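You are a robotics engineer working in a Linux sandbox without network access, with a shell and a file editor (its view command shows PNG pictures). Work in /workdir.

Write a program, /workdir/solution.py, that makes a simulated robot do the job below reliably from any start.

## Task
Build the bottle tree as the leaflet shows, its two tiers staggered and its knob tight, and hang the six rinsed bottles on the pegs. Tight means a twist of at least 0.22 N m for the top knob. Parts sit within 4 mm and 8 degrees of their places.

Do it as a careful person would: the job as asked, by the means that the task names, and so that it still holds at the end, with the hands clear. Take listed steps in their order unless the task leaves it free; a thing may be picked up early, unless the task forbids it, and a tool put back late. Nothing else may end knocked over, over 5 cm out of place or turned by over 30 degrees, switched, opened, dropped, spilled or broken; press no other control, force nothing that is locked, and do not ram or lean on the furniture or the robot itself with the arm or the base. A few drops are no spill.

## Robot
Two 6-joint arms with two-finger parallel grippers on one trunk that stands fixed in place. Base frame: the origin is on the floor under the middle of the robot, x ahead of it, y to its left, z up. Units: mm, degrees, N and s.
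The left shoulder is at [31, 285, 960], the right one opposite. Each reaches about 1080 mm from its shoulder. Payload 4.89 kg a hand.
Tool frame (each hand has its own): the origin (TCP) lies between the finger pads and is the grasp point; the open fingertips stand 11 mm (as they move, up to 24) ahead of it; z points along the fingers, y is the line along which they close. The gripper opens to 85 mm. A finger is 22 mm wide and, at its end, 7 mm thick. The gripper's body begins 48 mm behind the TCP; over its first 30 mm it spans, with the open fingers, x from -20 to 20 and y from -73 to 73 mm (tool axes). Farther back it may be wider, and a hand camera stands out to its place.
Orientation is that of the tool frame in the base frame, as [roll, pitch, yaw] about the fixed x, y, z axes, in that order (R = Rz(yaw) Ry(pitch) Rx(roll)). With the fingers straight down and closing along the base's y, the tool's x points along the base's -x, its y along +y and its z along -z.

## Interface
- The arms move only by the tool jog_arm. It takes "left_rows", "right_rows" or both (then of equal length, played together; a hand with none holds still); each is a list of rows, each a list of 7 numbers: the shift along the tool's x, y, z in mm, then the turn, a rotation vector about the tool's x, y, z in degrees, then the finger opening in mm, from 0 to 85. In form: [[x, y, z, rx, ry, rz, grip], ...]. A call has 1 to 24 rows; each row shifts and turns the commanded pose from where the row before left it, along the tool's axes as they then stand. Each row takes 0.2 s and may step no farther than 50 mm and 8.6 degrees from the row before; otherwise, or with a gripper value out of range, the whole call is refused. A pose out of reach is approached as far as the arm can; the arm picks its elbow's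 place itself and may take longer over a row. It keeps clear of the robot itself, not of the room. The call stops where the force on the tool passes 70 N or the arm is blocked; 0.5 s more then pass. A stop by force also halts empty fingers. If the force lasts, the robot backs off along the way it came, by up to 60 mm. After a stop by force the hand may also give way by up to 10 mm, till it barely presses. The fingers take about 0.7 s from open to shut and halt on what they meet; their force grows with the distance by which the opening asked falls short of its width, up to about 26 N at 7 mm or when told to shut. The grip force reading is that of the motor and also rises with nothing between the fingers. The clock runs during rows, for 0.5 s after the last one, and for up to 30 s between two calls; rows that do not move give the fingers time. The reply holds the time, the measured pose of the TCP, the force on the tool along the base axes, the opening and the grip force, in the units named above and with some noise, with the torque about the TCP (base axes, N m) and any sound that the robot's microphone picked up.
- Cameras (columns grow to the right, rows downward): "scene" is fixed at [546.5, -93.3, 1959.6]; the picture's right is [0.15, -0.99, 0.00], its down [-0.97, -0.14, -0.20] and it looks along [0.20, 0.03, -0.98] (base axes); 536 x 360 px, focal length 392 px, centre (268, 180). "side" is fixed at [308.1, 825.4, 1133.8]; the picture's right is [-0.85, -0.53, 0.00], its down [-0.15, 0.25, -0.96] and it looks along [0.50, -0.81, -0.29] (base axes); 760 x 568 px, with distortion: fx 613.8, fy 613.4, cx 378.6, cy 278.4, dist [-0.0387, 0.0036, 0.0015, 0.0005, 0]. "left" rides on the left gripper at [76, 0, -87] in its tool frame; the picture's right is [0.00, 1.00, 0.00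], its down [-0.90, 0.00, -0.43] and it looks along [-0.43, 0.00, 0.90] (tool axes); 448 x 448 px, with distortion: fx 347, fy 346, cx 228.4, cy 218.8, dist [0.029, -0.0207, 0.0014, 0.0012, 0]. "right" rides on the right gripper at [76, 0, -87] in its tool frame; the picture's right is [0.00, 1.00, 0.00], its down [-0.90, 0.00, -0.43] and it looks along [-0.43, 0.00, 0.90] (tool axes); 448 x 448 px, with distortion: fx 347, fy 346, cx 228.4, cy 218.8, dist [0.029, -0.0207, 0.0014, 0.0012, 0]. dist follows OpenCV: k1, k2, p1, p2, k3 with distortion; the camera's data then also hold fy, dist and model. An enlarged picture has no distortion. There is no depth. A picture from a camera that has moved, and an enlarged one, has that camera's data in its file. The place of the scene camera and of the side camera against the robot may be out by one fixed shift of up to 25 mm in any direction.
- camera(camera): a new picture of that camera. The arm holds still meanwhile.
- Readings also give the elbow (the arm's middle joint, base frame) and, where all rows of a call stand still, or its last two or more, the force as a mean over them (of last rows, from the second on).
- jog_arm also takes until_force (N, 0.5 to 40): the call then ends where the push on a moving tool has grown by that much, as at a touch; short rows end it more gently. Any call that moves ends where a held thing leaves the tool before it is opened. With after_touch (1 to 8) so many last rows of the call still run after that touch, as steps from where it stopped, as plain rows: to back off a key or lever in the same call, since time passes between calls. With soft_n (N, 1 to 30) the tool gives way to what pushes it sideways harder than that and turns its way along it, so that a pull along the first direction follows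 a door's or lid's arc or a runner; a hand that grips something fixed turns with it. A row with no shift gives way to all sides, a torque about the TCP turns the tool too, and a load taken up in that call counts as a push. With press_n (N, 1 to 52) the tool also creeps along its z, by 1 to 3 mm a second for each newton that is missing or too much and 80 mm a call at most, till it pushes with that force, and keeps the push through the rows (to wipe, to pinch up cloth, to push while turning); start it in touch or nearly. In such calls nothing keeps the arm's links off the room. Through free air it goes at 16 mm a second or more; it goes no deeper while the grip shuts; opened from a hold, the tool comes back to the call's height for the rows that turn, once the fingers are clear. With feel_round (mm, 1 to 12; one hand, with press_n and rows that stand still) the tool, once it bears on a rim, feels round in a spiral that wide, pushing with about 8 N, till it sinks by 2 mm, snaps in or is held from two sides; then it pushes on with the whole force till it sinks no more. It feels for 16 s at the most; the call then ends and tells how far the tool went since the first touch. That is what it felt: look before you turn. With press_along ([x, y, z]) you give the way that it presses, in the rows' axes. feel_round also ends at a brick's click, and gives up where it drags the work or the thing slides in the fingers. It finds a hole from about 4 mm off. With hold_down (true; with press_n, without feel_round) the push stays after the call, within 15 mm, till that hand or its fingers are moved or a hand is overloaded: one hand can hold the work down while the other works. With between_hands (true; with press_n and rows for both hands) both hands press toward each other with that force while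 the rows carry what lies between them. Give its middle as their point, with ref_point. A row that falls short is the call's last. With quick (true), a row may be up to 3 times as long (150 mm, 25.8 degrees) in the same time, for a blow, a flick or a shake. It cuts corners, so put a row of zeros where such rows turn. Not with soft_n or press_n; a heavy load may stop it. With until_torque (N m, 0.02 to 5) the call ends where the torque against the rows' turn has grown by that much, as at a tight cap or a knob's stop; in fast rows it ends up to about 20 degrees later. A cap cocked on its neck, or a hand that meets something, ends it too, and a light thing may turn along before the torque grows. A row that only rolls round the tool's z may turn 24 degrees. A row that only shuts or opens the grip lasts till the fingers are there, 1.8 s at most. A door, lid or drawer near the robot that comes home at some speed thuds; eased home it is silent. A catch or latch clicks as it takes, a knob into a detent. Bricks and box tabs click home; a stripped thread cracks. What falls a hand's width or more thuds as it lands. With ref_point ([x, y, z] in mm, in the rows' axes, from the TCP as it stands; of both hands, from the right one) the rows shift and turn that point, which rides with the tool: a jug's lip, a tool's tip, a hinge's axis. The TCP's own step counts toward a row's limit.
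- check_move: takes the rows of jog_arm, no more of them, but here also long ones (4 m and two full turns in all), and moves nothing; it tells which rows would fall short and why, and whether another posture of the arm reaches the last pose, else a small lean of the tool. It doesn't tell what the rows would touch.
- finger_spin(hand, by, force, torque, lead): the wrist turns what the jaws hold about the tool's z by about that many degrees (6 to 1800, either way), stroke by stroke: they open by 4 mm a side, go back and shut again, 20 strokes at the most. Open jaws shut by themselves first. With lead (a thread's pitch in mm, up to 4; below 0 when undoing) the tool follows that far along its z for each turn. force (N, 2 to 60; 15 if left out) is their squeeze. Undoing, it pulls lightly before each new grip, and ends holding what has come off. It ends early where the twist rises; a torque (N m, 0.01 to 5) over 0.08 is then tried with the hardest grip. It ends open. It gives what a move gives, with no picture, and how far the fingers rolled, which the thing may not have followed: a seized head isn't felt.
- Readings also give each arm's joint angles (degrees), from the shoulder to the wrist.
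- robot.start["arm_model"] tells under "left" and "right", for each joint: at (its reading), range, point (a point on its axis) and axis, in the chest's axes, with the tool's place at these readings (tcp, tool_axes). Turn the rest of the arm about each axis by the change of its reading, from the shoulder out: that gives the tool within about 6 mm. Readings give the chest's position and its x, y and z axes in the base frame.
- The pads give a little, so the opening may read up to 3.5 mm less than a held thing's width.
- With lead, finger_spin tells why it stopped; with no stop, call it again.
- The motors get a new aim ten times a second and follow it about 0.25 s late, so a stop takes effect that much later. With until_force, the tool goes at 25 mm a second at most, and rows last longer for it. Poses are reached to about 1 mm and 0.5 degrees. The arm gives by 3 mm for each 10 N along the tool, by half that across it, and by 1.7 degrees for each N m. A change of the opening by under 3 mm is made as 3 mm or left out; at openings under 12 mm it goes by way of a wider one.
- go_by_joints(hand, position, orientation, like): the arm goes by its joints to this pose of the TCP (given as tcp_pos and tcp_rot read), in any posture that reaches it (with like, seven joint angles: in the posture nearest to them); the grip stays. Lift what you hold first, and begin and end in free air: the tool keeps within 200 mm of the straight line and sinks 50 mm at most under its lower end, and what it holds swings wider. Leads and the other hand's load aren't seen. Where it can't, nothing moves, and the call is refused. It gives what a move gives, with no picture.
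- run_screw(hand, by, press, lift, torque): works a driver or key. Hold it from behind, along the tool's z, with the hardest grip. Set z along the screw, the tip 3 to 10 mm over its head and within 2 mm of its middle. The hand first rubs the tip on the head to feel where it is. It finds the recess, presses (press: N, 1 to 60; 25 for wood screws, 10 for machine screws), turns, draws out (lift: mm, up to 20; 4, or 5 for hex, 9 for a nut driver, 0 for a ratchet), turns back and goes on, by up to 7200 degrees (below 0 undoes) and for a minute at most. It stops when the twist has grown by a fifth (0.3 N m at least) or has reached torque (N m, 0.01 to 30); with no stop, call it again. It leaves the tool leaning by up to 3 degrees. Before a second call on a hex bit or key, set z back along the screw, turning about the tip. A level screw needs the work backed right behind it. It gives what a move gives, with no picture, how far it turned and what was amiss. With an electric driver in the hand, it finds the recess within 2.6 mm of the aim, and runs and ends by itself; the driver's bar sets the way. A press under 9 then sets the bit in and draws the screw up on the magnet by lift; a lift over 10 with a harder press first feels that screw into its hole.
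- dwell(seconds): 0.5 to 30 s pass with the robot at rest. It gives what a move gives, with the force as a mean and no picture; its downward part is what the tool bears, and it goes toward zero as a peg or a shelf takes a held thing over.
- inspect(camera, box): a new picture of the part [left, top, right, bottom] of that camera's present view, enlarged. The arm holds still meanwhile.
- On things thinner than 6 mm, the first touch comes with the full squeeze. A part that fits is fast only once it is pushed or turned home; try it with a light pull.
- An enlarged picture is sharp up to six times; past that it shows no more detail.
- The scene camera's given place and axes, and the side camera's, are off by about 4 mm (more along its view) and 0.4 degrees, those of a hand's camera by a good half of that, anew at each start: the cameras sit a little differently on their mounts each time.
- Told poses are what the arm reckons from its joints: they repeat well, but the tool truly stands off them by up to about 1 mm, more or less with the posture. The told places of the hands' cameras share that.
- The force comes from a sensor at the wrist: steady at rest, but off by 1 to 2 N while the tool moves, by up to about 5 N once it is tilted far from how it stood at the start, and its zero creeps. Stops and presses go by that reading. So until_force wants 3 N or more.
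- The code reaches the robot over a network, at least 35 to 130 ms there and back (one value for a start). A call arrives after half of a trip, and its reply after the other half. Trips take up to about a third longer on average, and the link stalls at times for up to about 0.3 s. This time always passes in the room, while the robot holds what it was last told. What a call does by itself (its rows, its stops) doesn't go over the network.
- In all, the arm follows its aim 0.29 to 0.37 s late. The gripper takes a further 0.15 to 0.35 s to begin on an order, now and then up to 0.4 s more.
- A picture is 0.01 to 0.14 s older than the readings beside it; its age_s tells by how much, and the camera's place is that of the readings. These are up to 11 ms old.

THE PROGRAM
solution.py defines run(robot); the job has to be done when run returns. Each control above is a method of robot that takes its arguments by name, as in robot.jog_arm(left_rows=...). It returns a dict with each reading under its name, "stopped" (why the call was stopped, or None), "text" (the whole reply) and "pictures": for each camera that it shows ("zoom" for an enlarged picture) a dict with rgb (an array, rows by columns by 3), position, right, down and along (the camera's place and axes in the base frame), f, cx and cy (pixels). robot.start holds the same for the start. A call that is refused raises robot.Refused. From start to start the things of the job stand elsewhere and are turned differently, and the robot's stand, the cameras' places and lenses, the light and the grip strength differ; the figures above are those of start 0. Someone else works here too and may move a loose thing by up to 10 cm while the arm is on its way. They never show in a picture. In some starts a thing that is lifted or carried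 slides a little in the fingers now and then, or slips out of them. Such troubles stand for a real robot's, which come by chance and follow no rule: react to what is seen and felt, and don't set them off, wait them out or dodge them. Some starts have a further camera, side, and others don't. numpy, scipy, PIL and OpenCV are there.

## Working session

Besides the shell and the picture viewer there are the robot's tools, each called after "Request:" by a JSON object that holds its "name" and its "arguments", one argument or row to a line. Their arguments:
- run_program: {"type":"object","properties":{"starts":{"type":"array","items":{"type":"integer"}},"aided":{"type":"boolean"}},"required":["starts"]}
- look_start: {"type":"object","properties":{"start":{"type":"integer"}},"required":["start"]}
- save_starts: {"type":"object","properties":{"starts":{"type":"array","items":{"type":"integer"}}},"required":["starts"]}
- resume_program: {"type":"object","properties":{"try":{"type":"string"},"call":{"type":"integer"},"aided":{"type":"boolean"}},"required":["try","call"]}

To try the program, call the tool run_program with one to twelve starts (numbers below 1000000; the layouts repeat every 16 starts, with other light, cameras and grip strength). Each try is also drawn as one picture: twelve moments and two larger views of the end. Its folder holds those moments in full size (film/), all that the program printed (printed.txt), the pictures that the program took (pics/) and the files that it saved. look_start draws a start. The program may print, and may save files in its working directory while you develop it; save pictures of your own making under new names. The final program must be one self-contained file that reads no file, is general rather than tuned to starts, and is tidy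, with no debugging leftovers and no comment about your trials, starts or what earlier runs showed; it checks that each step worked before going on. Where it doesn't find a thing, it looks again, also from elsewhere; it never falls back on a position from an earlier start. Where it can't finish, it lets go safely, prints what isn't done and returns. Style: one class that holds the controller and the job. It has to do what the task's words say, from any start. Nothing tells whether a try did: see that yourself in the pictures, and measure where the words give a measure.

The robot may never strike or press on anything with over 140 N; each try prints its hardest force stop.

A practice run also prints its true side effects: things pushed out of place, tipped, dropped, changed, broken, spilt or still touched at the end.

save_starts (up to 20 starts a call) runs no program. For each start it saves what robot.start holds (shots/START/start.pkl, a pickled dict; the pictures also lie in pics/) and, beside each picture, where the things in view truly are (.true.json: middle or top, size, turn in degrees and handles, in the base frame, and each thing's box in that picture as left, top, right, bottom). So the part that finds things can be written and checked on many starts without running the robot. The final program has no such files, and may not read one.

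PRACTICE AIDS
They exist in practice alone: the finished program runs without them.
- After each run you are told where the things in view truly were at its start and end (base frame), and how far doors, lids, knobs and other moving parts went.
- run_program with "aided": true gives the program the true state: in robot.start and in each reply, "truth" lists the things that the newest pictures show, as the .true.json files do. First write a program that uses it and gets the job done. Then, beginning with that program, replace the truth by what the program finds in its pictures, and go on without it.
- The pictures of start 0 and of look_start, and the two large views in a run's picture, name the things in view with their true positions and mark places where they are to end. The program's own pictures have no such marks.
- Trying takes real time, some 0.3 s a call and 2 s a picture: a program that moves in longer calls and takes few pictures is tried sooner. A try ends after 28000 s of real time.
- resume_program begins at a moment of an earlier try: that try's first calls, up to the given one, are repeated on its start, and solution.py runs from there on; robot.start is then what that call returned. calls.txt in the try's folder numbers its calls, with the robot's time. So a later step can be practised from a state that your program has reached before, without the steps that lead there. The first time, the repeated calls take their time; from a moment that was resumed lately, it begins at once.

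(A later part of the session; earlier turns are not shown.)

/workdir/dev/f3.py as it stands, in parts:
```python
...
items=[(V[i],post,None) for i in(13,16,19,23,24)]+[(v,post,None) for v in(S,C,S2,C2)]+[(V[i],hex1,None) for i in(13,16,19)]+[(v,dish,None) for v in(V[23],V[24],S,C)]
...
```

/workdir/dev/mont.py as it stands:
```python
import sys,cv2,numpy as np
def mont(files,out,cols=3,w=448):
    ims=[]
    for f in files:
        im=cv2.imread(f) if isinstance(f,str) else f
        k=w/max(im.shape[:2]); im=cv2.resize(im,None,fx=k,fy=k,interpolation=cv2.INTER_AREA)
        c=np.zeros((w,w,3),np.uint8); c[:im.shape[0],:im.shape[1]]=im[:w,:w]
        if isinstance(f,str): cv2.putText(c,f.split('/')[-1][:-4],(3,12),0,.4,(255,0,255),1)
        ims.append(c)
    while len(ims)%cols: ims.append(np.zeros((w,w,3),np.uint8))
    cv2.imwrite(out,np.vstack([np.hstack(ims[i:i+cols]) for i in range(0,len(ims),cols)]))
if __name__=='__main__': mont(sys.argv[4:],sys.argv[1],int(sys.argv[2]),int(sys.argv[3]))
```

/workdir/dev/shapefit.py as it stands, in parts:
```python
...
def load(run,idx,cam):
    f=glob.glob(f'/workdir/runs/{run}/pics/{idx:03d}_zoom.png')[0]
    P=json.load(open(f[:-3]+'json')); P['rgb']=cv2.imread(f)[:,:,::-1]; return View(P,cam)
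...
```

View /tmp/all.png

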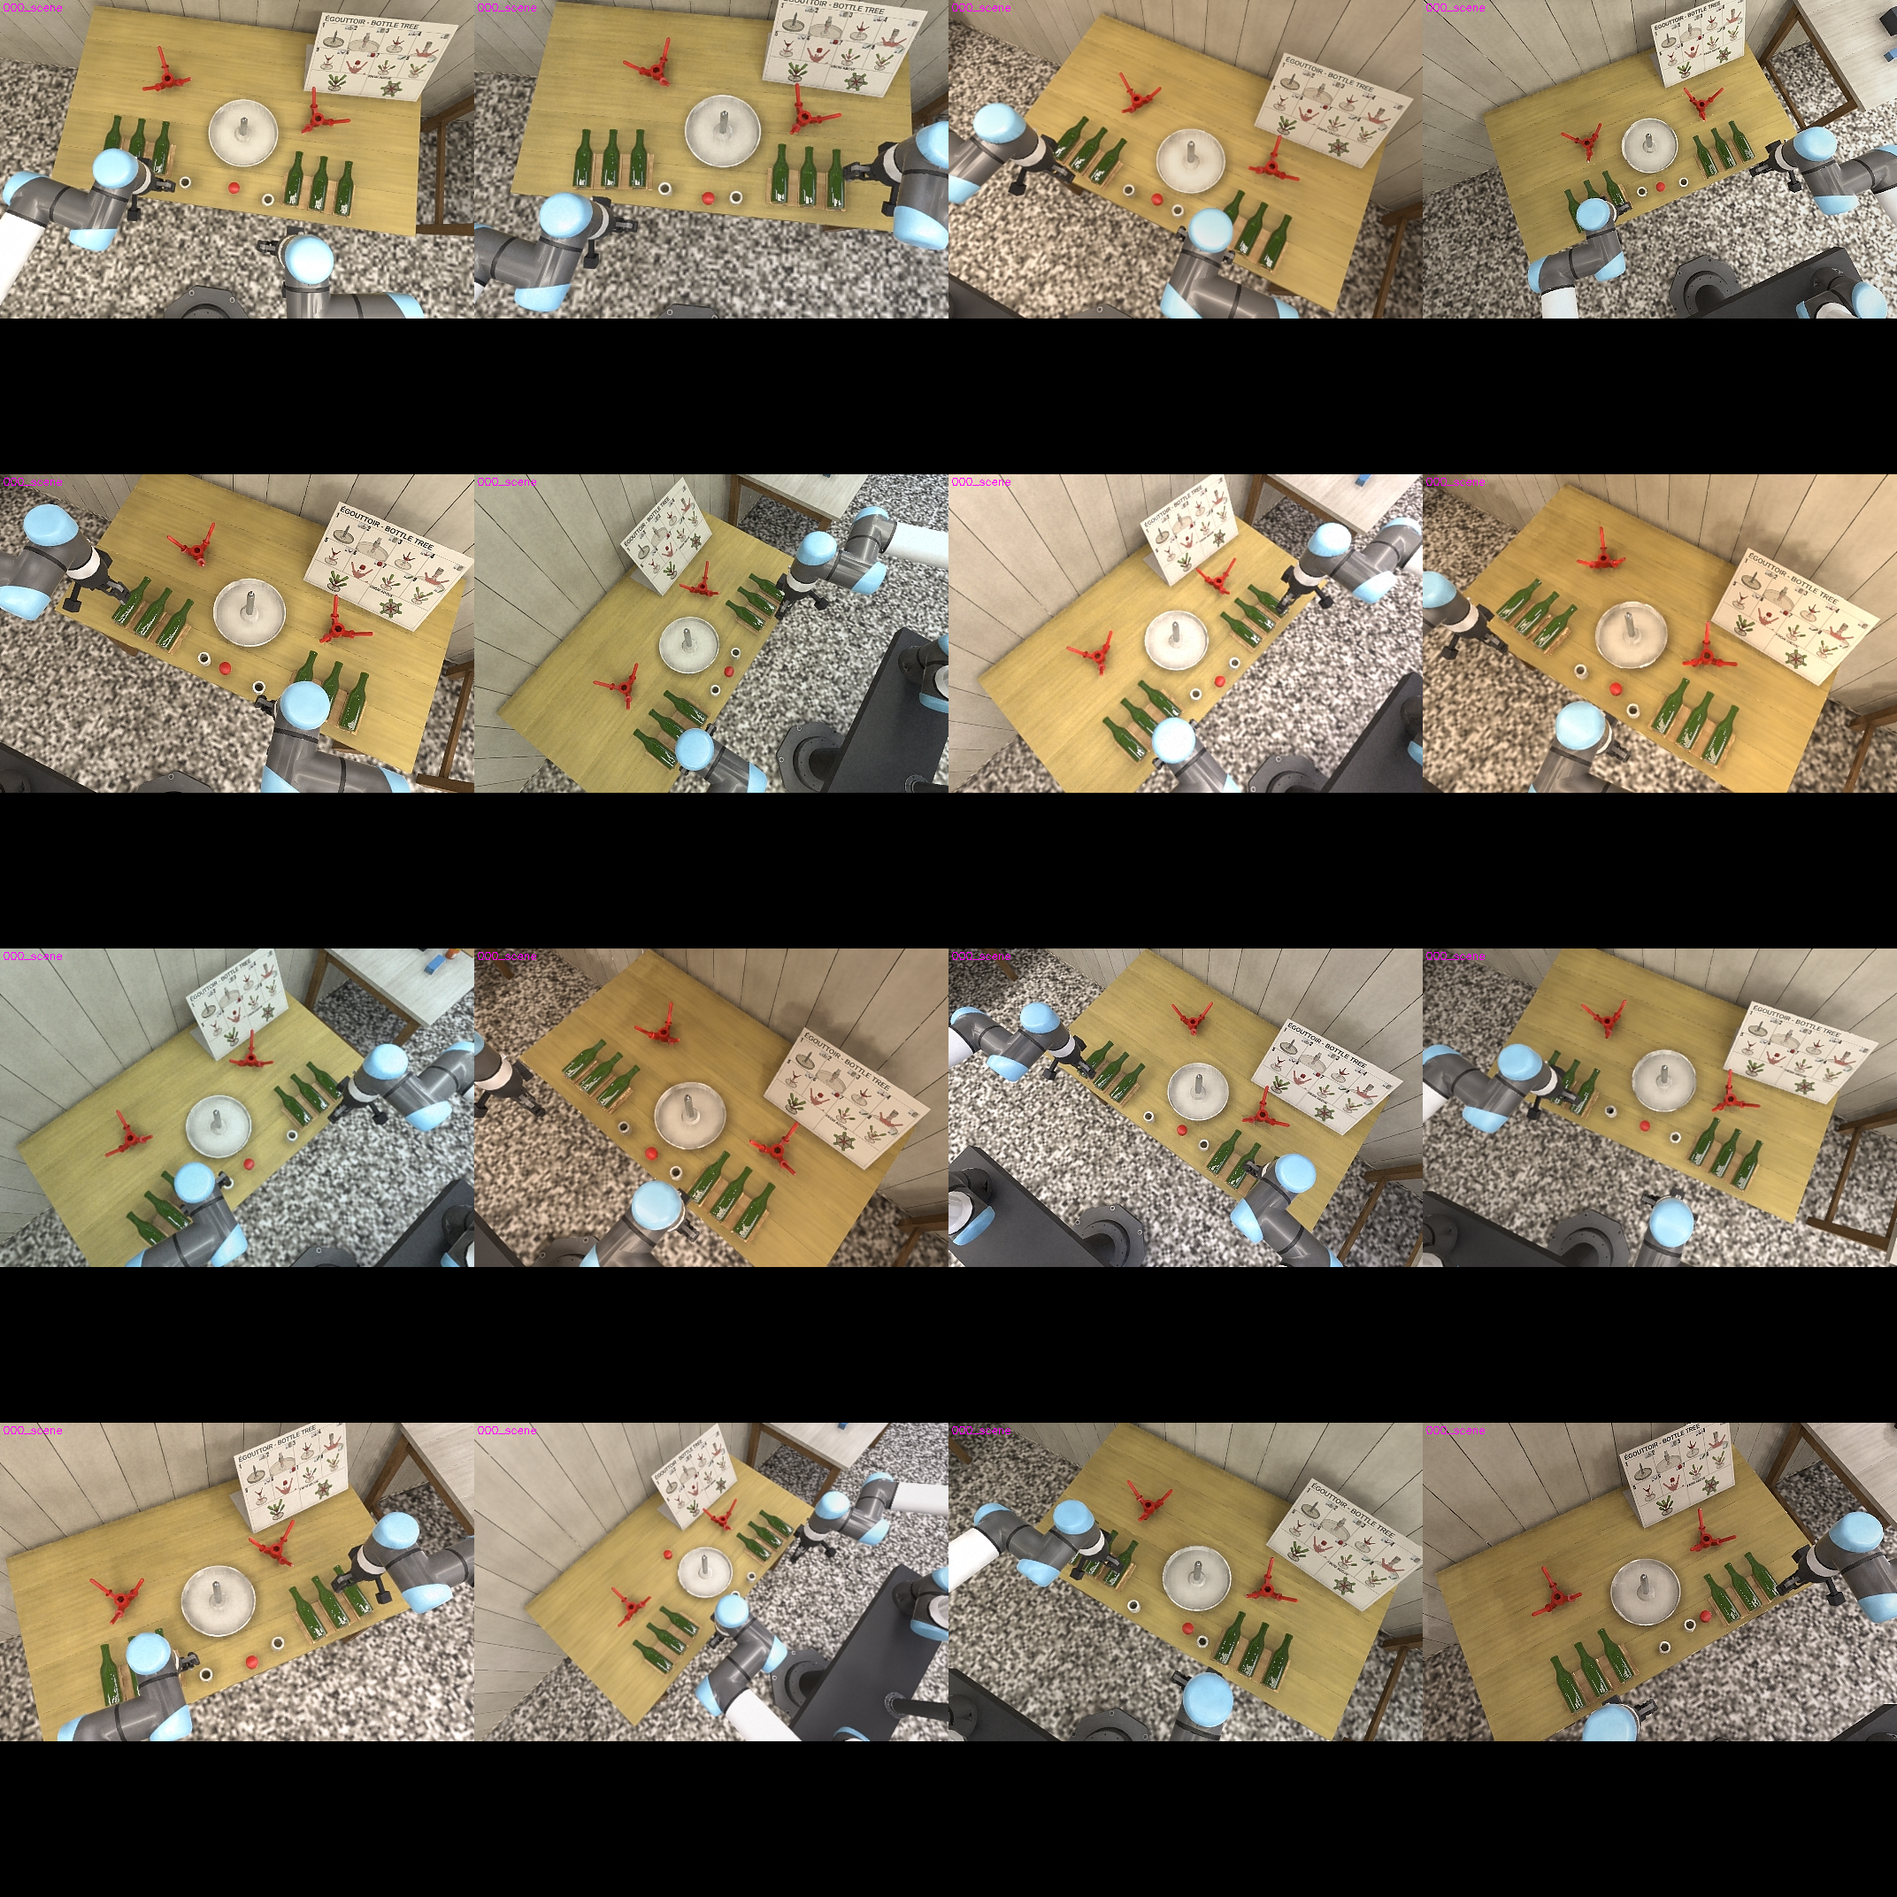

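Request:
{"name": "resume_program", "arguments": {
  "try": "008_start13",
  "call": 107,
  "aided": true
}}

```text
start 13: the program ran to its end; ended at 309 s after 85 calls; force stops 0; side effects: none; picture: runs/009_start13/film.png
truly, at the start (base frame, mm): bottle tree base middle [820.0, 45.0, 834.0], turned -85.0 degrees; spacer sleeve middle [641.0, 48.0, 760.0], turned -176.0 degrees; peg tier middle [975.0, 381.0, 789.0], turned -3.0 degrees; small wine bottle middle [739.0, 467.0, 773.0], turned -84.0 degrees; small wine bottle middle [748.0, 380.0, 773.0], turned -84.0 degrees; small wine bottle middle [756.0, 292.0, 773.0], turned -84.0 degrees; spacer sleeve middle [642.0, -71.0, 760.0], turned 0.0 degrees; peg tier middle [935.0, -244.0, 789.0], turned -90.0 degrees; small wine bottle middle [732.0, -200.0, 773.0], turned -92.0 degrees; small wine bottle middle [729.0, -288.0, 773.0], turned -92.0 degrees; small wine bottle middle [726.0, -376.0, 773.0], turned -92.0 degrees; top knob middle [1016.0, 91.0, 756.0], turned 64.0 degrees; bottle cradle middle [691.0, -289.0, 746.0], turned -92.0 degrees; bottle cradle middle [710.0, 374.0, 746.0], turned -84.0 degrees
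truly, at the end (base frame, mm): bottle tree base middle [778.0, 53.0, 834.0], turned -83.0 degrees; spacer sleeve middle [778.0, 53.0, 858.0], turned 141.0 degrees; peg tier middle [781.0, 29.0, 927.0], turned -83.0 degrees; small wine bottle middle [739.0, 467.0, 773.0], turned -84.0 degrees; small wine bottle middle [748.0, 380.0, 773.0], turned -84.0 degrees; small wine bottle middle [756.0, 292.0, 773.0], turned -84.0 degrees; spacer sleeve middle [779.0, 53.0, 782.0], turned 8.0 degrees; peg tier middle [800.0, 44.0, 851.0], turned -23.0 degrees; small wine bottle middle [732.0, -200.0, 773.0], turned -92.0 degrees; small wine bottle middle [729.0, -288.0, 773.0], turned -92.0 degrees; small wine bottle middle [726.0, -376.0, 773.0], turned -92.0 degrees; top knob middle [778.0, 53.0, 930.0], turned 8.0 degrees; bottle cradle middle [710.0, 374.0, 746.0], turned -84.0 degrees; bottle cradle middle [691.0, -289.0, 746.0], turned -92.0 degrees
.73] 39.6 282.8
step [818.7, 42.9, 943.9] [-179.8, 15.5, 70.9] [-4.7, -4.2, 1.0] [-0.15, 0.07, 0.58] 39.6 283.8
    [('bottle t', [820.0, 46.0, 834.0], -86.0, 0), ('top knob', [820.0, 46.0, 930.0], 4.0, 0)]
, 1.0]]
left grip 50 50.4 0.1 [0.5, -0.1, 0.4] [0.01, 0.08, -0.01]
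free [818.7, 43.1, 943.9] [-179.8, 15.5, 70.6] [0.5, -0.1, 0.4] [0.01, 0.08, -0.01] 50.4 285.7
left err [ 1.1  1.1 -0.2] [ 0.37 -0.44 -0.92] q [12.8, 57.9, 0.0, 14.1, 70.1, 75.1, -97.8] F [0.3, 0.5, 0.7] [-0.07, 0.04, 0.0] t 287.1
left err [-0.4 -0.1  1. ] [-0.2  0.1  0.2] q [-6.9, 5.1, 0.0, 90.7, 95.7, 89.9, -6.8] F [-0.5, 0.1, 0.5] [0.03, -0.05, -0.01] t 290.7
right err [-0.6  0.3 -0.3] [ 0.   0.2 -0.1] q [28.3, 35.2, 0.0, 64.4, 99.4, 89.9, -61.6] F [0.4, 0.2, 0.6] [-0.03, 0.05, 0.01] t 293.9
right err [ 0.7 -0.3  0.8] [ 0.  -0.3  0.3] q [28.3, 42.0, 0.0, 76.0, 118.2, 90.1, -62.0] F [0.4, 0.6, 0.7] [-0.07, 0.06, 0.01] t 295.4
right err [ 0.3 -0.5 -0.3] [-0.3  0.1 -0.2] q [26.3, 49.1, 0.0, 65.0, 113.8, 90.2, -63.5] F [0.1, 0.0, 1.0] [0.0, 0.03, 0.01] t 296.6
right err [0.4 0.2 0.1] [ 0.2  0.1 -0.2] q [26.3, 53.0, 0.0, 67.2, 120.3, 89.8, -63.6] F [0.8, 0.4, 1.5] [-0.07, 0.1, 0.02] t 299.8
down [698.4, 45.2, 776.1] [179.9, 0.2, -90.2] [0.8, 0.4, 1.5] [-0.07, 0.1, 0.02] 25.3 299.8
right grip 0 8.4 37.9 [2.9, -0.6, 1.4] [0.05, -0.52, -0.66]
right err [ 1.7 -1.   1. ] [ 0.4 -0.6  0.2] q [26.5, 51.7, 0.0, 69.9, 122.3, 89.9, -63.7] F [8.0, -2.2, 2.4] [0.08, -0.61, -0.69] t 302.7
drag [689.7, 44.0, 777.0] [-179.4, 0.4, -89.8] [8.0, -2.2, 2.4] [0.08, -0.61, -0.69] 7.9 302.7
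right err [1.7 0.  0.9] [ 0.  -0.4  0.4] q [27.0, 51.0, 0.0, 71.3, 122.6, 90.2, -63.4] F [13.6, -0.6, 1.8] [0.21, -0.59, -0.36] t 304.1
drag [679.7, 45.0, 776.9] [-179.6, 0.0, -89.6] [13.6, -0.6, 1.8] [0.21, -0.59, -0.36] 7.9 304.1
right err [0. 0. 1.] [-0.2  0.2  0.5] q [27.4, 50.0, 0.0, 72.9, 122.7, 90.1, -63.1] F [14.4, -0.8, 4.5] [0.06, -0.53, -0.16] t 305.5
drag [668.0, 45.0, 777.0] [179.8, -0.2, -89.5] [14.4, -0.8, 4.5] [0.06, -0.53, -0.16] 7.9 305.5
right err [0.6 0.2 1.1] [-0.2  0.2  0.2] q [27.7, 49.2, 0.0, 74.6, 123.5, 90.1, -62.5] F [14.5, -0.1, 3.5] [0.13, -0.48, -0.06] t 306.9
drag [658.6, 45.2, 777.1] [179.8, -0.2, -89.8] [14.5, -0.1, 3.5] [0.13, -0.48, -0.06] 7.9 306.9
right grip 25 25.5 0.0 [1.3, 0.2, 0.4] [-0.05, 0.2, 0.01]
free [658.6, 45.2, 777.2] [179.8, -0.1, -89.9] [1.3, 0.2, 0.4] [-0.05, 0.2, 0.01] 25.5 308.9
    [('bottle t', [778.0, 53.0, 834.0], -83.0, 0), ('top knob', [778.0, 53.0, 930.0], 8.0, 0)]
```

```bash
cd /workdir; grep -v "^left err\|^left grip" runs/009_start13/printed.txt | head -60 | cut -c1-200
```

```text
turned [820.2, 45.4, 950.4] [-180.0, 0.1, 14.7] [-3.5, 2.1, 0.4] [-0.06, -0.1, 0.05] 40.0 178.8
turned [820.0, 45.4, 950.0] [-180.0, -0.1, 14.7] [-3.4, 2.1, 0.5] [-0.02, -0.05, 0.04] 39.6 189.3
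turned [820.2, 45.3, 948.7] [-179.8, -0.1, 14.8] [1.3, 1.4, -0.1] [0.0, -0.12, 0.03] 40.0 200.0
turned [819.9, 45.1, 947.3] [-180.0, 0.0, 14.8] [-1.4, 0.3, 1.1] [-0.04, -0.12, 0.04] 39.2 210.1
turned [820.5, 45.4, 946.3] [-179.9, -0.3, 14.7] [2.0, 1.3, 0.0] [0.04, -0.03, 0.05] 40.0 220.4
turned [820.2, 45.1, 944.4] [180.0, 0.0, 15.0] [-3.7, 2.0, 0.5] [0.01, -0.05, 0.05] 39.6 231.4
turned [820.2, 45.2, 943.7] [179.9, 0.1, 14.9] [0.3, -0.7, -0.8] [0.22, 0.03, -0.02] 40.0 242.8
    [('bottle t', [820.0, 45.0, 834.0], -86.0, 0), ('peg tier', [822.0, 22.0, 927.0], -85.0, 0), ('peg tier', [841.0, 36.0, 851.0], -26.0, 0), ('top knob', [820.0, 45.0, 931.0], -167.0, 0)]
open [819.7, 45.2, 943.8] [-179.9, 14.9, -154.9] [-0.2, 0.0, 0.8] [0.01, 0.01, -0.01] 49.9 254.7
shut [820.2, 45.4, 943.8] [-179.9, 14.9, -154.9] [-0.7, -0.3, 0.6] [0.06, -0.05, -0.01] 39.2 256.8
turned [819.9, 44.7, 943.4] [-179.9, 14.9, 105.0] [-3.3, -0.3, 0.8] [0.0, 0.05, 0.06] 39.2 259.9
open [820.4, 44.4, 943.4] [-179.8, 15.1, -155.0] [-1.0, 0.3, 0.4] [-0.02, -0.09, -0.02] 50.4 262.9
shut [820.3, 45.2, 944.4] [180.0, 15.1, -155.1] [-1.1, 0.2, 2.9] [-0.01, -0.12, -0.04] 39.6 264.5
STOP stopped in row 10 (left hand): the torque grew by the amount asked; the commanded pose is now the measured one
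turned [820.2, 44.7, 944.1] [180.0, 15.1, 133.1] [-0.9, -0.8, 0.9] [-0.16, 0.01, -0.21] 39.6 267.6
    [('bottle t', [820.0, 45.0, 834.0], -86.0, 0), ('peg tier', [822.0, 22.0, 927.0], -85.0, 0), ('peg tier', [841.0, 36.0, 851.0], -26.0, 0), ('top knob', [820.0, 45.0, 930.0], 23.0, 0)]
step [820.1, 44.8, 944.0] [179.9, 15.0, 130.2] [-1.7, 0.2, 1.2] [-0.02, -0.06, 0.29] 39.6 268.7
step [820.0, 44.9, 944.0] [179.9, 15.0, 126.3] [-0.6, -0.2, 1.1] [0.16, -0.12, 0.32] 39.6 269.7
step [820.0, 44.9, 944.0] [179.9, 15.0, 122.6] [-2.3, -0.7, 0.4] [0.14, -0.22, 0.41] 39.6 270.6
step [820.0, 44.8, 944.0] [179.9, 15.0, 118.5] [-1.6, -0.6, 0.1] [-0.07, 0.01, 0.58] 39.6 271.6
    [('bottle t', [820.0, 45.0, 834.0], -86.0, 0), ('top knob', [820.0, 45.0, 930.0], 13.0, 0)]

step [820.1, 44.7, 944.0] [180.0, 15.0, 114.9] [-1.7, -1.0, 0.5] [-0.08, 0.01, 0.69] 39.6 272.8
step [820.1, 44.5, 943.9] [-180.0, 15.0, 111.2] [-1.0, -1.0, 0.5] [-0.03, 0.08, 0.82] 39.6 273.7
step [820.1, 44.4, 943.9] [-180.0, 15.3, 107.2] [1.9, -3.2, 0.7] [-0.09, 0.0, 0.8] 39.6 274.7
step [820.3, 43.1, 943.7] [180.0, 15.6, 103.2] [1.9, -5.2, 0.7] [-0.11, 0.02, 0.78] 39.6 275.7
    [('bottle t', [820.0, 45.0, 834.0], -86.0, 0), ('top knob', [820.0, 45.0, 930.0], 5.0, 0)]
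, 1.0]]
step [820.1, 43.2, 943.6] [-179.7, 15.3, 98.6] [1.4, -4.5, 0.6] [-0.11, 0.08, 0.48] 40.0 276.8
step [819.4, 43.8, 943.7] [-180.0, 15.1, 94.5] [-2.6, -1.1, 0.5] [-0.05, 0.02, 0.49] 40.0 277.8
step [819.3, 45.1, 943.8] [-180.0, 15.1, 90.2] [-2.2, -1.2, 0.6] [-0.02, 0.04, 0.36] 39.6 278.8
step [819.5, 45.9, 943.9] [180.0, 15.1, 86.4] [-1.7, 1.5, 1.0] [0.0, 0.02, 0.34] 39.6 279.7
    [('bottle t', [819.0, 45.0, 834.0], -86.0, 0), ('top knob', [819.0, 45.0, 930.0], 5.0, 0)]

step [819.6, 45.8, 943.9] [-179.8, 14.9, 82.3] [-4.1, 2.9, 0.7] [0.02, 0.02, 0.32] 39.6 280.8
step [819.3, 44.5, 943.8] [-179.8, 14.8, 79.1] [-4.5, 1.5, 0.7] [-0.09, 0.02, 0.73] 39.6 281.8
step [819.1, 43.7, 943.7] [-179.9, 15.2, 75.0] [-4.5, -1.9, 1.2] [-0.12, 0.1, 0.73] 39.6 282.8
step [818.7, 42.9, 943.9] [-179.8, 15.5, 70.9] [-4.7, -4.2, 1.0] [-0.15, 0.07, 0.58] 39.6 283.8
    [('bottle t', [820.0, 46.0, 834.0], -86.0, 0), ('top knob', [820.0, 46.0, 930.0], 4.0, 0)]
, 1.0]]
free [818.7, 43.1, 943.9] [-179.8, 15.5, 70.6] [0.5, -0.1, 0.4] [0.01, 0.08, -0.01] 50.4 285.7
right err [-0.6  0.3 -0.3] [ 0.   0.2 -0.1] q [28.3, 35.2, 0.0, 64.4, 99.4, 89.9, -61.6] F [0.4, 0.2, 0.6] [-0.03, 0.05, 0.01] t 293.9
right err [ 0.7 -0.3  0.8] [ 0.  -0.3  0.3] q [28.3, 42.0, 0.0, 76.0, 118.2, 90.1, -62.0] F [0.4, 0.6, 0.7] [-0.07, 0.06, 0.01] t 295.4
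right err [ 0.3 -0.5 -0.3] [-0.3  0.1 -0.2] q [26.3, 49.1, 0.0, 65.0, 113.8, 90.2, -63.5] F [0.1, 0.0, 1.0] [0.0, 0.03, 0.01] t 296.6
right err [0.4 0.2 0.1] [ 0.2  0.1 -0.2] q [26.3, 53.0, 0.0, 67.2, 120.3, 89.8, -63.6] F [0.8, 0.4, 1.5] [-0.07, 0.1, 0.02] t 299.8
down [698.4, 45.2, 776.1] [179.9, 0.2, -90.2] [0.8, 0.4, 1.5] [-0.07, 0.1, 0.02] 25.3 299.8
right grip 0 8.4 37.9 [2.9, -0.6, 1.4] [0.05, -0.52, -0.66]
right err [ 1.7 -1.   1. ] [ 0.4 -0.6  0.2] q [26.5, 51.7, 0.0, 69.9, 122.3, 89.9, -63.7] F [8.0, -2.2, 2.4] [0.08, -0.61, -0.69] t 302.7
drag [689.7, 44.0, 777.0] [-179.4, 0.4, -89.8] [8.0, -2.2, 2.4] [0.08, -0.61, -0.69] 7.9 302.7
right err [1.7 0.  0.9] [ 0.  -0.4  0.4] q [27.0, 51.0, 0.0, 71.3, 122.6, 90.2, -63.4] F [13.6, -0.6, 1.8] [0.21, -0.59, -0.36] t 304.1
drag [679.7, 45.0, 776.9] [-179.6, 0.0, -89.6] [13.6, -0.6, 1.8] [0.21, -0.59, -0.36] 7.9 304.1
right err [0. 0. 1.] [-0.2  0.2  0.5] q [27.4, 50.0, 0.0, 72.9, 122.7, 90.1, -63.1] F [14.4, -0.8, 4.5] [0.06, -0.53, -0.16] t 305.5
drag [668.0, 45.0, 777.0] [179.8, -0.2, -89.5] [14.4, -0.8, 4.5] [0.06, -0.53, -0.16] 7.9 305.5
right err [0.6 0.2 1.1] [-0.2  0.2  0.2] q [27.7, 49.2, 0.0, 74.6, 123.5, 90.1, -62.5] F [14.5, -0.1, 3.5] [0.13, -0.48, -0.06] t 306.9
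drag [658.6, 45.2, 777.1] [179.8, -0.2, -89.8] [14.5, -0.1, 3.5] [0.13, -0.48, -0.06] 7.9 306.9
right grip 25 25.5 0.0 [1.3, 0.2, 0.4] [-0.05, 0.2, 0.01]
free [658.6, 45.2, 777.2] [179.8, -0.1, -89.9] [1.3, 0.2, 0.4] [-0.05, 0.2, 0.01] 25.5 308.9
    [('bottle t', [778.0, 53.0, 834.0], -83.0, 0), ('top knob', [778.0, 53.0, 930.0], 8.0, 0)]
```

```bash
cd /workdir
python3 - <<'EOF'
import pickle,numpy as np,json
for i in range(16):
    s=pickle.load(open(f'shots/{i}/start.pkl','rb'))
    P=s['pictures']['scene']
    if i==0: print(list(s.keys())); print({k:(v if k!='rgb' else v.shape) for k,v in s['pictures']['left'].items()})
    print(i,s['chest position'],np.round(s['chest axes'][0],3),np.round(P['position']),round(P['f']),P['rgb'].shape[:2],list(s['pictures']),s['left_tcp_pos'],s['right_tcp_pos'],round(s['pictures']['left']['f']),s['pictures']['left']['rgb'].shape[:2])
EOF
ls runs/005_start13/pics | head -30; cat runs/005_start13/pics/$(ls runs/005_start13/pics | grep zoom.json | head -1); cat shots/13/pics/000_scene.true.json | head -c 700
```

```text
['stopped', 'text', 'clock', 'left_tcp_pos', 'left_tcp_rot', 'left_wrist_force', 'left_moment', 'left_opening', 'left_grasp_force', 'left_joint angles', 'left_elbow', 'right_tcp_pos', 'right_tcp_rot', 'right_wrist_force', 'right_moment', 'right_opening', 'right_grasp_force', 'right_joint angles', 'right_elbow', 'chest position', 'chest axes', 'pictures', 'arm_model']
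{'position': array([ 553.8,  160.5, 1131.8]), 'right': array([6.e-04, 1.e+00, 1.e-03]), 'down': array([ 9.032e-01, -9.000e-04,  4.292e-01]), 'along': array([ 4.292e-01,  7.000e-04, -9.032e-01]), 'f': 347.0, 'cx': 228.4, 'cy': 218.8, 'fy': 346.0, 'dist': array([ 0.029 , -0.0207,  0.0014,  0.0012,  0.    ]), 'model': 'radial', 'age_s': 0.042, 'rgb': (448, 448, 3)}
0 [0.0, -0.0, 959.9] [ 1. -0.  0.] [ 546.  -93. 1960.] 392 (360, 536) ['scene', 'right', 'left', 'side'] [628.8, 161.0, 1043.8] [519.1, -211.6, 1094.4] 347 (448, 448)
1 [0.0, 0.1, 960.1] [ 1. -0.  0.] [ 488.  -70. 1877.] 403 (360, 536) ['scene', 'right', 'left', 'side'] [529.1, 185.7, 1003.8] [689.8, -410.3, 1073.2] 347 (448, 448)
2 [0.1, -0.1, 960.1] [ 1. -0.  0.] [ 455. -249. 1909.] 386 (360, 536) ['scene', 'right', 'left', 'side'] [565.6, 181.9, 1090.2] [567.4, -247.5, 1055.0] 347 (448, 448)
3 [-0.1, -0.0, 960.0] [ 1. -0.  0.] [ 573.   83. 1937.] 311 (360, 536) ['scene', 'right', 'left', 'side'] [641.9, 224.6, 994.9] [578.4, -296.4, 1089.7] 347 (448, 448)
4 [0.1, 0.0, 960.0] [ 1. -0.  0.] [ 474. -131. 1866.] 390 (360, 536) ['scene', 'right', 'left', 'side'] [663.0, 314.3, 1091.5] [571.7, -198.6, 1039.8] 347 (448, 448)
5 [-0.1, -0.1, 960.0] [ 1. -0.  0.] [ 561.  278. 1873.] 325 (360, 536) ['scene', 'right', 'left', 'side'] [590.8, 304.0, 1005.3] [598.5, -190.3, 1092.4] 347 (448, 448)
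6 [0.0, 0.0, 959.8] [ 1. -0.  0.] [ 560.  231. 1868.] 344 (360, 536) ['scene', 'right', 'left', 'side'] [598.6, 233.2, 1034.5] [638.7, -289.6, 1072.5] 347 (448, 448)
7 [0.1, -0.3, 960.1] [ 1. -0.  0.] [ 506. -360. 1880.] 400 (360, 536) ['scene', 'right', 'left', 'side'] [582.5, 215.1, 998.9] [522.2, -203.5, 1026.8] 347 (448, 448)
8 [-0.1, 0.1, 960.2] [ 1. -0.  0.] [ 554.  155. 1910.] 358 (360, 536) ['scene', 'right', 'left', 'side'] [668.8, 155.8, 1023.9] [592.1, -293.9, 1067.9] 347 (448, 448)
9 [-0.0, 0.0, 960.3] [1. 0. 0.] [ 574. -405. 1867.] 388 (360, 536) ['scene', 'right', 'left', 'side'] [534.2, 169.4, 1091.9] [561.1, -287.2, 1035.8] 347 (448, 448)
10 [0.1, 0.1, 960.1] [ 1. -0.  0.] [ 510. -221. 1874.] 330 (360, 536) ['scene', 'right', 'left', 'side'] [621.5, 298.4, 1015.9] [676.8, -366.7, 1009.6] 347 (448, 448)
11 [0.2, 0.0, 959.9] [ 1. -0.  0.] [ 556. -199. 1919.] 359 (360, 536) ['scene', 'right', 'left', 'side'] [652.9, 162.3, 1050.9] [501.9, -249.8, 1084.0] 347 (448, 448)
12 [0.0, 0.0, 960.0] [ 1. -0.  0.] [ 492.  148. 1924.] 414 (360, 536) ['scene', 'right', 'left', 'side'] [670.5, 250.3, 988.5] [697.9, -270.9, 1031.6] 347 (448, 448)
13 [0.1, 0.1, 959.9] [ 1. -0.  0.] [ 495.  375. 1851.] 293 (360, 536) ['scene', 'right', 'left', 'side'] [557.2, 236.0, 1002.1] [532.7, -175.5, 998.4] 347 (448, 448)
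14 [-0.1, -0.0, 960.0] [1. 0. 0.] [ 527. -154. 1897.] 369 (360, 536) ['scene', 'right', 'left', 'side'] [697.4, 233.3, 991.8] [528.2, -188.6, 1092.7] 347 (448, 448)
15 [-0.1, 0.0, 960.1] [ 1. -0.  0.] [ 537.   77. 1884.] 376 (360, 536) ['scene', 'right', 'left', 'side'] [533.9, 170.3, 1092.8] [611.0, -360.1, 1091.1] 347 (448, 448)
000_left.json
000_left.png
000_right.json
000_right.png
000_scene.json
000_scene.png
000_side.json
000_side.png
016_zoom.json
016_zoom.png
017_zoom.json
017_zoom.png
023_side.json
023_side.png
039_zoom.json
039_zoom.png
040_zoom.json
040_zoom.png
046_side.json
046_side.png
061_zoom.json
061_zoom.png
062_zoom.json
062_zoom.png
068_side.json
068_side.png
085_zoom.json
085_zoom.png
086_zoom.json
086_zoom.png
{"position": [715.0, -3.3, 956.7], "right": [-0.4247, 0.9053, 0.0031], "down": [0.2318, 0.1053, 0.9671], "along": [0.8751, 0.4114, -0.2546], "f": 348.7, "cx": 228.9, "cy": 219.5, "age_s": 0.029}{"time_s": 0.0, "things": [{"name": "bottle tree base", "centre": [820.0, 45.0, 834.0], "size": [250.0, 250.0, 188.0], "yaw": -85.0, "tilt": 0, "foot_top_z": [740.0, 928.0], "box": [230, 141, 292, 198]}, {"name": "spacer sleeve", "centre": [641.0, 48.0, 760.0], "size": [40.0, 40.0, 40.0], "yaw": -176.0, "tilt": 0, "foot_top_z": [740.0, 780.0], "box": [290, 190, 300, 196]}, {"name": "peg tier", "centre": [975.0, 381.0, 789.0], "size": [155.0, 176.0, 98.0], "yaw": -3.0, "tilt": 0, "foot_top_z": [740.0, 838.0], "box": [155, 186, 200, 231]}, {"name": "small wine bottle", "centre": [739.0, 467.0, 773.0], "size": [54.0, 54.0, 190.0], "yaw": -84.0, "tilt": 90, "foot_top_z": [744.0, 802.0], "box": [
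```

```bash
cd /workdir/dev; cat f1.py f2.py f3.py | cut -c1-260; python3 f4.py; python3 -c "
import pickle
for f in ('par_base','par_tier2'): print({k:round(float(v),2) for k,v in pickle.load(open(f+'.pkl','rb')).items() if '_' not in k})"; ls ../runs/003_start0/pics/*zoom.png | tr '\n' ' '
```

```text
from shapefit import *
R='003_start0'
def tiershape(p):
    out=[lathe([(p['hr'],0),(p['hr'],p['hh'])])]
    Ry=rv([0,np.radians(p['beta']),0]); c=np.array([p['r0'],0,p['z0']])
    peg=lathe([(p['pr'],0),(p['pr'],p['L']-p['ch']),(p['tr'],p['L'])],24)@Ry.T+c
    col=lathe([(p['cr'],-p['ct']),(p['cr'],0)],24)@Ry.T+c
    a=np.array([p['fw'],0,-p['ct']])@Ry.T+c; b=np.array([-p['fw2'],0,-p['ct']])@Ry.T+c
    poly=[(18,p['fz0']),(p['fr'],p['fz']),(a[0],a[2]),(b[0],b[2]),(18,p['fz1'])]
    fin=np.array([(r,y,z) for r,z in poly for y in(-p['ft']/2,p['ft']/2)])
    for k in range(3): out+=[X@rz(120*k).T for X in(peg,col,fin)]
    return out
def tier(tag): return lambda p:[X@rz(p[tag+'yaw']).T+[p[tag+'x'],p[tag+'y'],740] for X in tiershape(p)]
par=dict(hr=22,hh=36,beta=40,r0=47,z0=38,pr=6,L=76,ch=4,tr=3.5,cr=14,ct=3,fw=10,fw2=10,fz0=1,fr=38,fz=1,fz1=32,ft=12)
shape=list(par)
par.update(Ax=975.8,Ay=-319.2,Ayaw=-97,Bx=1050.6,By=244.7,Byaw=-99)
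V=[load(R,i,'right') for i in(2,4,7,9)]
items=[(v,tier('A'),red) for v in V]+[(load('002_start0',7,'side'),tier('B'),red),(load('002_start0',11,'scene'),tier('B'),red)]
prior={}
for c,s in(('right',2.5),('side',15),('scene',15)):
    for i in range(6): par[f'{c}{i}']=0; prior[f'{c}{i}']=(0,s if i<3 else .4)
for v in V+[items[4][0],items[5][0]]:
    m=red(v.rgb)>.45; print(v.cam,np.argwhere(m).mean(0)[::-1].round(),v.proj(np.concatenate(tier('A' if v.cam=='right' else 'B')(par))).mean(0).round())
free=[k for k in par if k not in shape]
fit(items,par,free,prior,rngs=(20,14,10),draw='/tmp/a.png')
fit(items,par,list(par),prior,draw='/tmp/a.png')
pickle.dump(par,open('par_tier.pkl','wb'))
exec(open('f1.py').read().split('par=dict')[0])
par=pickle.load(open('par_tier.pkl','rb'))
par.update(Bx=1050.6,By=244.7,Byaw=-99)
for i in range(6): par[f'side{i}']=0; par[f'scene{i}']=0
V=[load(R,i,'right') for i in(2,4,7,9)]
S=load('002_start0',7,'side'); C=load('002_start0',11,'scene')
def cen(v,fn):
    for it in range(3):
        m=np.zeros(v.rgb.shape[:2],np.uint8)
        for X in fn(par): cv2.fillConvexPoly(m,cv2.convexHull(v.proj(X,np.array([par[f'{v.cam}{i}'] for i in range(6)])).astype(np.int32)),1)
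        d=np.argwhere(red(v.rgb)>.4).mean(0)[::-1]-np.argwhere(m).mean(0)[::-1]
        par[v.cam+'0']-=d[0]/v.f*1000; par[v.cam+'1']-=d[1]/v.f*1000
cen(S,tier('B')); cen(C,tier('B'))
par.update(hx=12.3,hph=0)
def hole(tag): return lambda p:([lathe([(p['hx'],p['hh'])],6,np.radians(p['hph']))@rz(p[tag+'yaw']).T+[p[tag+'x'],p[tag+'y'],740]],[1])
items=[(v,tier('A'),red) for v in V]+[(S,tier('B'),red),(C,tier('B'),red)]
prior={'Bx':(1050.6,.5),'By':(244.7,.5)}
for c,s in(('right',2.5),('side',15),('scene',15)):
    for i in range(6): prior[f'{c}{i}']=(0,s if i<3 else .4)
fit(items,par,[k for k in par if k[:4] in('side','scen')],prior,rngs=(20,14,10,6))
fit(items,par,[k for k in par if k not in('hx','hph')],prior,rngs=(8,6,4,3,3,2),draw='/tmp/a.png')
for ph in(0,30):
    par['hph']=ph;par['hx']=12.3
    fit([(v,hole('A'),None) for v in V]+[(C,hole('B'),None)],par,['hx','hph'],prior,rngs=(4,3,2))
pickle.dump(par,open('par_tier2.pkl','wb'))
from shapefit import *
R='003_start0'
par=pickle.load(open('par_tier2.pkl','rb')); par={k:v for k,v in par.items() if k[:4] in('righ','side','scen')}
prior={k:(v,1 if k[-1] in '012' else .15) for k,v in par.items()}
cams=list(par)
par.update(Px=888.3,Py=-59.5,Pyaw=-86+30,pr=12.7,pz=163.5,pt=9.2,pz2=171,sr=4.8,sz=187.5,dr=125,dz=27,db=119,di=121.5,pb=20,b1=22,b2=33,bz=6)
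def at(X,p,t): return [x@rz(p.get(t+'yaw',0)).T+[p[t+'x'],p[t+'y'],740] for x in X]
post=lambda p:at([lathe([(p['pr'],p['pb']),(p['pr'],p['pz']),(p['pt'],p['pz2'])],6),lathe([(p['sr'],p['pz2']),(p['sr'],p['sz']-1),(p['sr']-.7,p['sz'])],24)],p,'P')
hex1=lambda p:(at([lathe([(p['pr'],p['pz'])],6),lathe([(p['pt'],p['pz2'])],6)],p,'P'),[1,1])
dish=lambda p:(at([lathe([(p['db'],0),(p['dr'],p['dz'])],96),lathe([(p['di'],p['dz'])],96),lathe([(p['b1'],p['pb']),(p['b2'],p['bz'])],48)],p,'P'),[1,1,1])
V={i:load(R,i,'right') for i in(13,16,19,23,24,30,33,35,37,40,42)}; S=load('002_start0',8,'side'); C=load('002_start0',12,'scene'); S2=load(R,26,'side'); C2=load(R,27,'scene')
items=[(V[i],post,None) for i in(13,16,19,23,24)]+[(v,post,None) for v in(S,C,S2,C2)]+[(V[i],hex1,None) for i in(13,16,19)]+[(v,dish,None) for v in(V[23],V[24],S,C)]
for i,v in V.items():
    v.id=f'v{i}'
    for j in range(3): par[f'v{i}_{j}']=0; prior[f'v{i}_{j}']=(0,.4)
fit(items,par,['Px','Py','Pyaw']+[c for c in cams if c[0]=='s'],prior,rngs=(8,6))
fit(items,par,[k for k in par],prior,rngs=(8,6,4,4,3,2),draw='/tmp/b.png')
pickle.dump(par,open('par_base.pkl','wb'))
n 2658 mad 1.3
Sx=661.57(0.04) Sy=-177.42(0.03) Kx=686.73(0.05) Ky=-55.74(0.04) Tx=680.50(0.12) Ty=114.74(0.20) Ax=748.50(0.14) Ay=-261.72(0.08) Ayaw=-3.34(0.08) Bx=743.58(0.13) By=-349.64(0.08) Byaw=-3.21(0.08) Cx=738.54(0.19) Cy=-437.47(0.12) Cyaw=-3.13(0.14) Dx=785.20(0.19) Dy=395.13(0.14) Dyaw=-0.10(0.11) Ex=789.00(10.00) Ey=307.00(10.00) Eyaw=1.00(10.00) Fx=788.81(0.22) Fy=220.35(0.20) Fyaw=0.21(0.17)
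n 2719 mad 0.23
right0=-0.52(0.66) right1=-3.03(0.45) right2=-2.43(0.44) right3=0.27(0.08) right4=-0.04(0.07) right5=0.06(0.09) side0=-7.53(0.66) side1=-12.34(0.64) side2=0.31(0.68) side3=0.21(0.04) side4=0.06(0.04) side5=-0.11(0.07) scene0=-5.25(0.70) scene1=-6.30(0.70) scene2=-2.74(0.70) scene3=-0.13(0.10) scene4=0.01(0.10) scene5=0.04(0.10) Sx=660.80(0.51) Sy=-177.36(0.76) Kx=686.25(0.49) Ky=-55.62(0.72) Tx=679.52(0.49) Ty=113.19(0.65) sr=19.90(0.05) sh=38.61(0.11) si=12.47(0.07) sc=-8.68(0.36) kr=19.68(0.07) k1=25.77(0.27) k2=25.83(10.00) k3=27.81(0.32) kr3=17.88(0.44) k4=31.85(3.12) kr4=8.72(7.53) kr2=19.34(10.00) br=26.98(0.09) nr=12.28(0.11) lr=13.26(0.15) l1=0.58(0.23) l2=11.58(1.04) n1=42.40(1.19) n2=55.74(1.00) nr2=15.63(0.42) n3=71.10(1.53) nr3=23.67(0.67) n4=85.13(1.51) bb=186.15(1.06) bbr=25.11(0.46) bz=769.62(0.63) Ax=748.29(0.57) Ay=-261.30(0.81) Ayaw=-3.31(0.13) Bx=743.35(0.57) By=-349.84(0.81) Byaw=-3.28(0.12) Cx=738.36(0.61) Cy=-438.36(0.84) Cyaw=-3.24(0.17) Dx=789.42(1.07) Dy=389.62(0.93) Dyaw=0.24(0.17) Ex=789.00(10.00) Ey=307.00(10.00) Eyaw=1.00(10.00) Fx=792.58(1.02) Fy=212.62(1.16) Fyaw=0.51(0.22)
{'right0': -0.57, 'right1': -3.04, 'right2': -2.46, 'right3': 0.29, 'right4': -0.06, 'right5': 0.05, 'side0': -7.71, 'side1': -12.18, 'side2': 0.4, 'side3': 0.18, 'side4': -0.04, 'side5': -0.16, 'scene0': -5.25, 'scene1': -6.3, 'scene2': -2.74, 'scene3': -0.13, 'scene4': 0.01, 'scene5': 0.04, 'Px': 888.84, 'Py': -60.26, 'Pyaw': -55.81, 'pr': 12.64, 'pz': 162.82, 'pt': 9.54, 'pz2': 170.45, 'sr': 4.87, 'sz': 186.14, 'dr': 124.56, 'dz': 26.45, 'db': 119.35, 'di': 124.56, 'pb': 20.44, 'b1': 19.44, 'b2': 33.39, 'bz': 6.78}
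{'hr': 21.68, 'hh': 36.08, 'beta': 37.98, 'r0': 49.71, 'z0': 33.82, 'pr': 6.42, 'L': 77.74, 'ch': 4.91, 'tr': 3.57, 'cr': 14.1, 'ct': 4.58, 'fw': 8.61, 'fw2': 9.34, 'fz0': 0.22, 'fr': 33.9, 'fz': 0.1, 'fz1': 29.58, 'ft': 11.82, 'Ax': 975.46, 'Ay': -318.58, 'Ayaw': -97.22, 'Bx': 1050.58, 'By': 244.69, 'Byaw': -98.46, 'right0': -0.32, 'right1': -2.65, 'right2': -2.79, 'right3': 0.14, 'right4': 0.05, 'right5': -0.03, 'side0': -7.84, 'side1': -12.53, 'side2': 0.72, 'side3': 0.24, 'side4': -0.11, 'side5': -0.15, 'scene0': -4.97, 'scene1': -6.62, 'scene2': -2.86, 'scene3': -0.07, 'scene4': -0.03, 'scene5': 0.07, 'hx': 13.15, 'hph': 30.04}
../runs/003_start0/pics/002_zoom.png ../runs/003_start0/pics/004_zoom.png ../runs/003_start0/pics/007_zoom.png ../runs/003_start0/pics/009_zoom.png ../runs/003_start0/pics/013_zoom.png ../runs/003_start0/pics/016_zoom.png ../runs/003_start0/pics/019_zoom.png ../runs/003_start0/pics/023_zoom.png ../runs/003_start0/pics/024_zoom.png ../runs/003_start0/pics/025_zoom.png ../runs/003_start0/pics/026_zoom.png ../runs/003_start0/pics/027_zoom.png ../runs/003_start0/pics/030_zoom.png ../runs/003_start0/pics/033_zoom.png ../runs/003_start0/pics/035_zoom.png ../runs/003_start0/pics/037_zoom.png ../runs/003_start0/pics/040_zoom.png ../runs/003_start0/pics/042_zoom.png ../runs/003_start0/pics/045_zoom.png 
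```

```bash
cd /workdir; python3 dev/mont.py /tmp/a.png 4 448 runs/003_start0/pics/0{13,16,23,24,30,33,35,37}_zoom.png runs/005_start13/pics/0{16,39,61,85}_zoom.png
```

```text
(no output)
```

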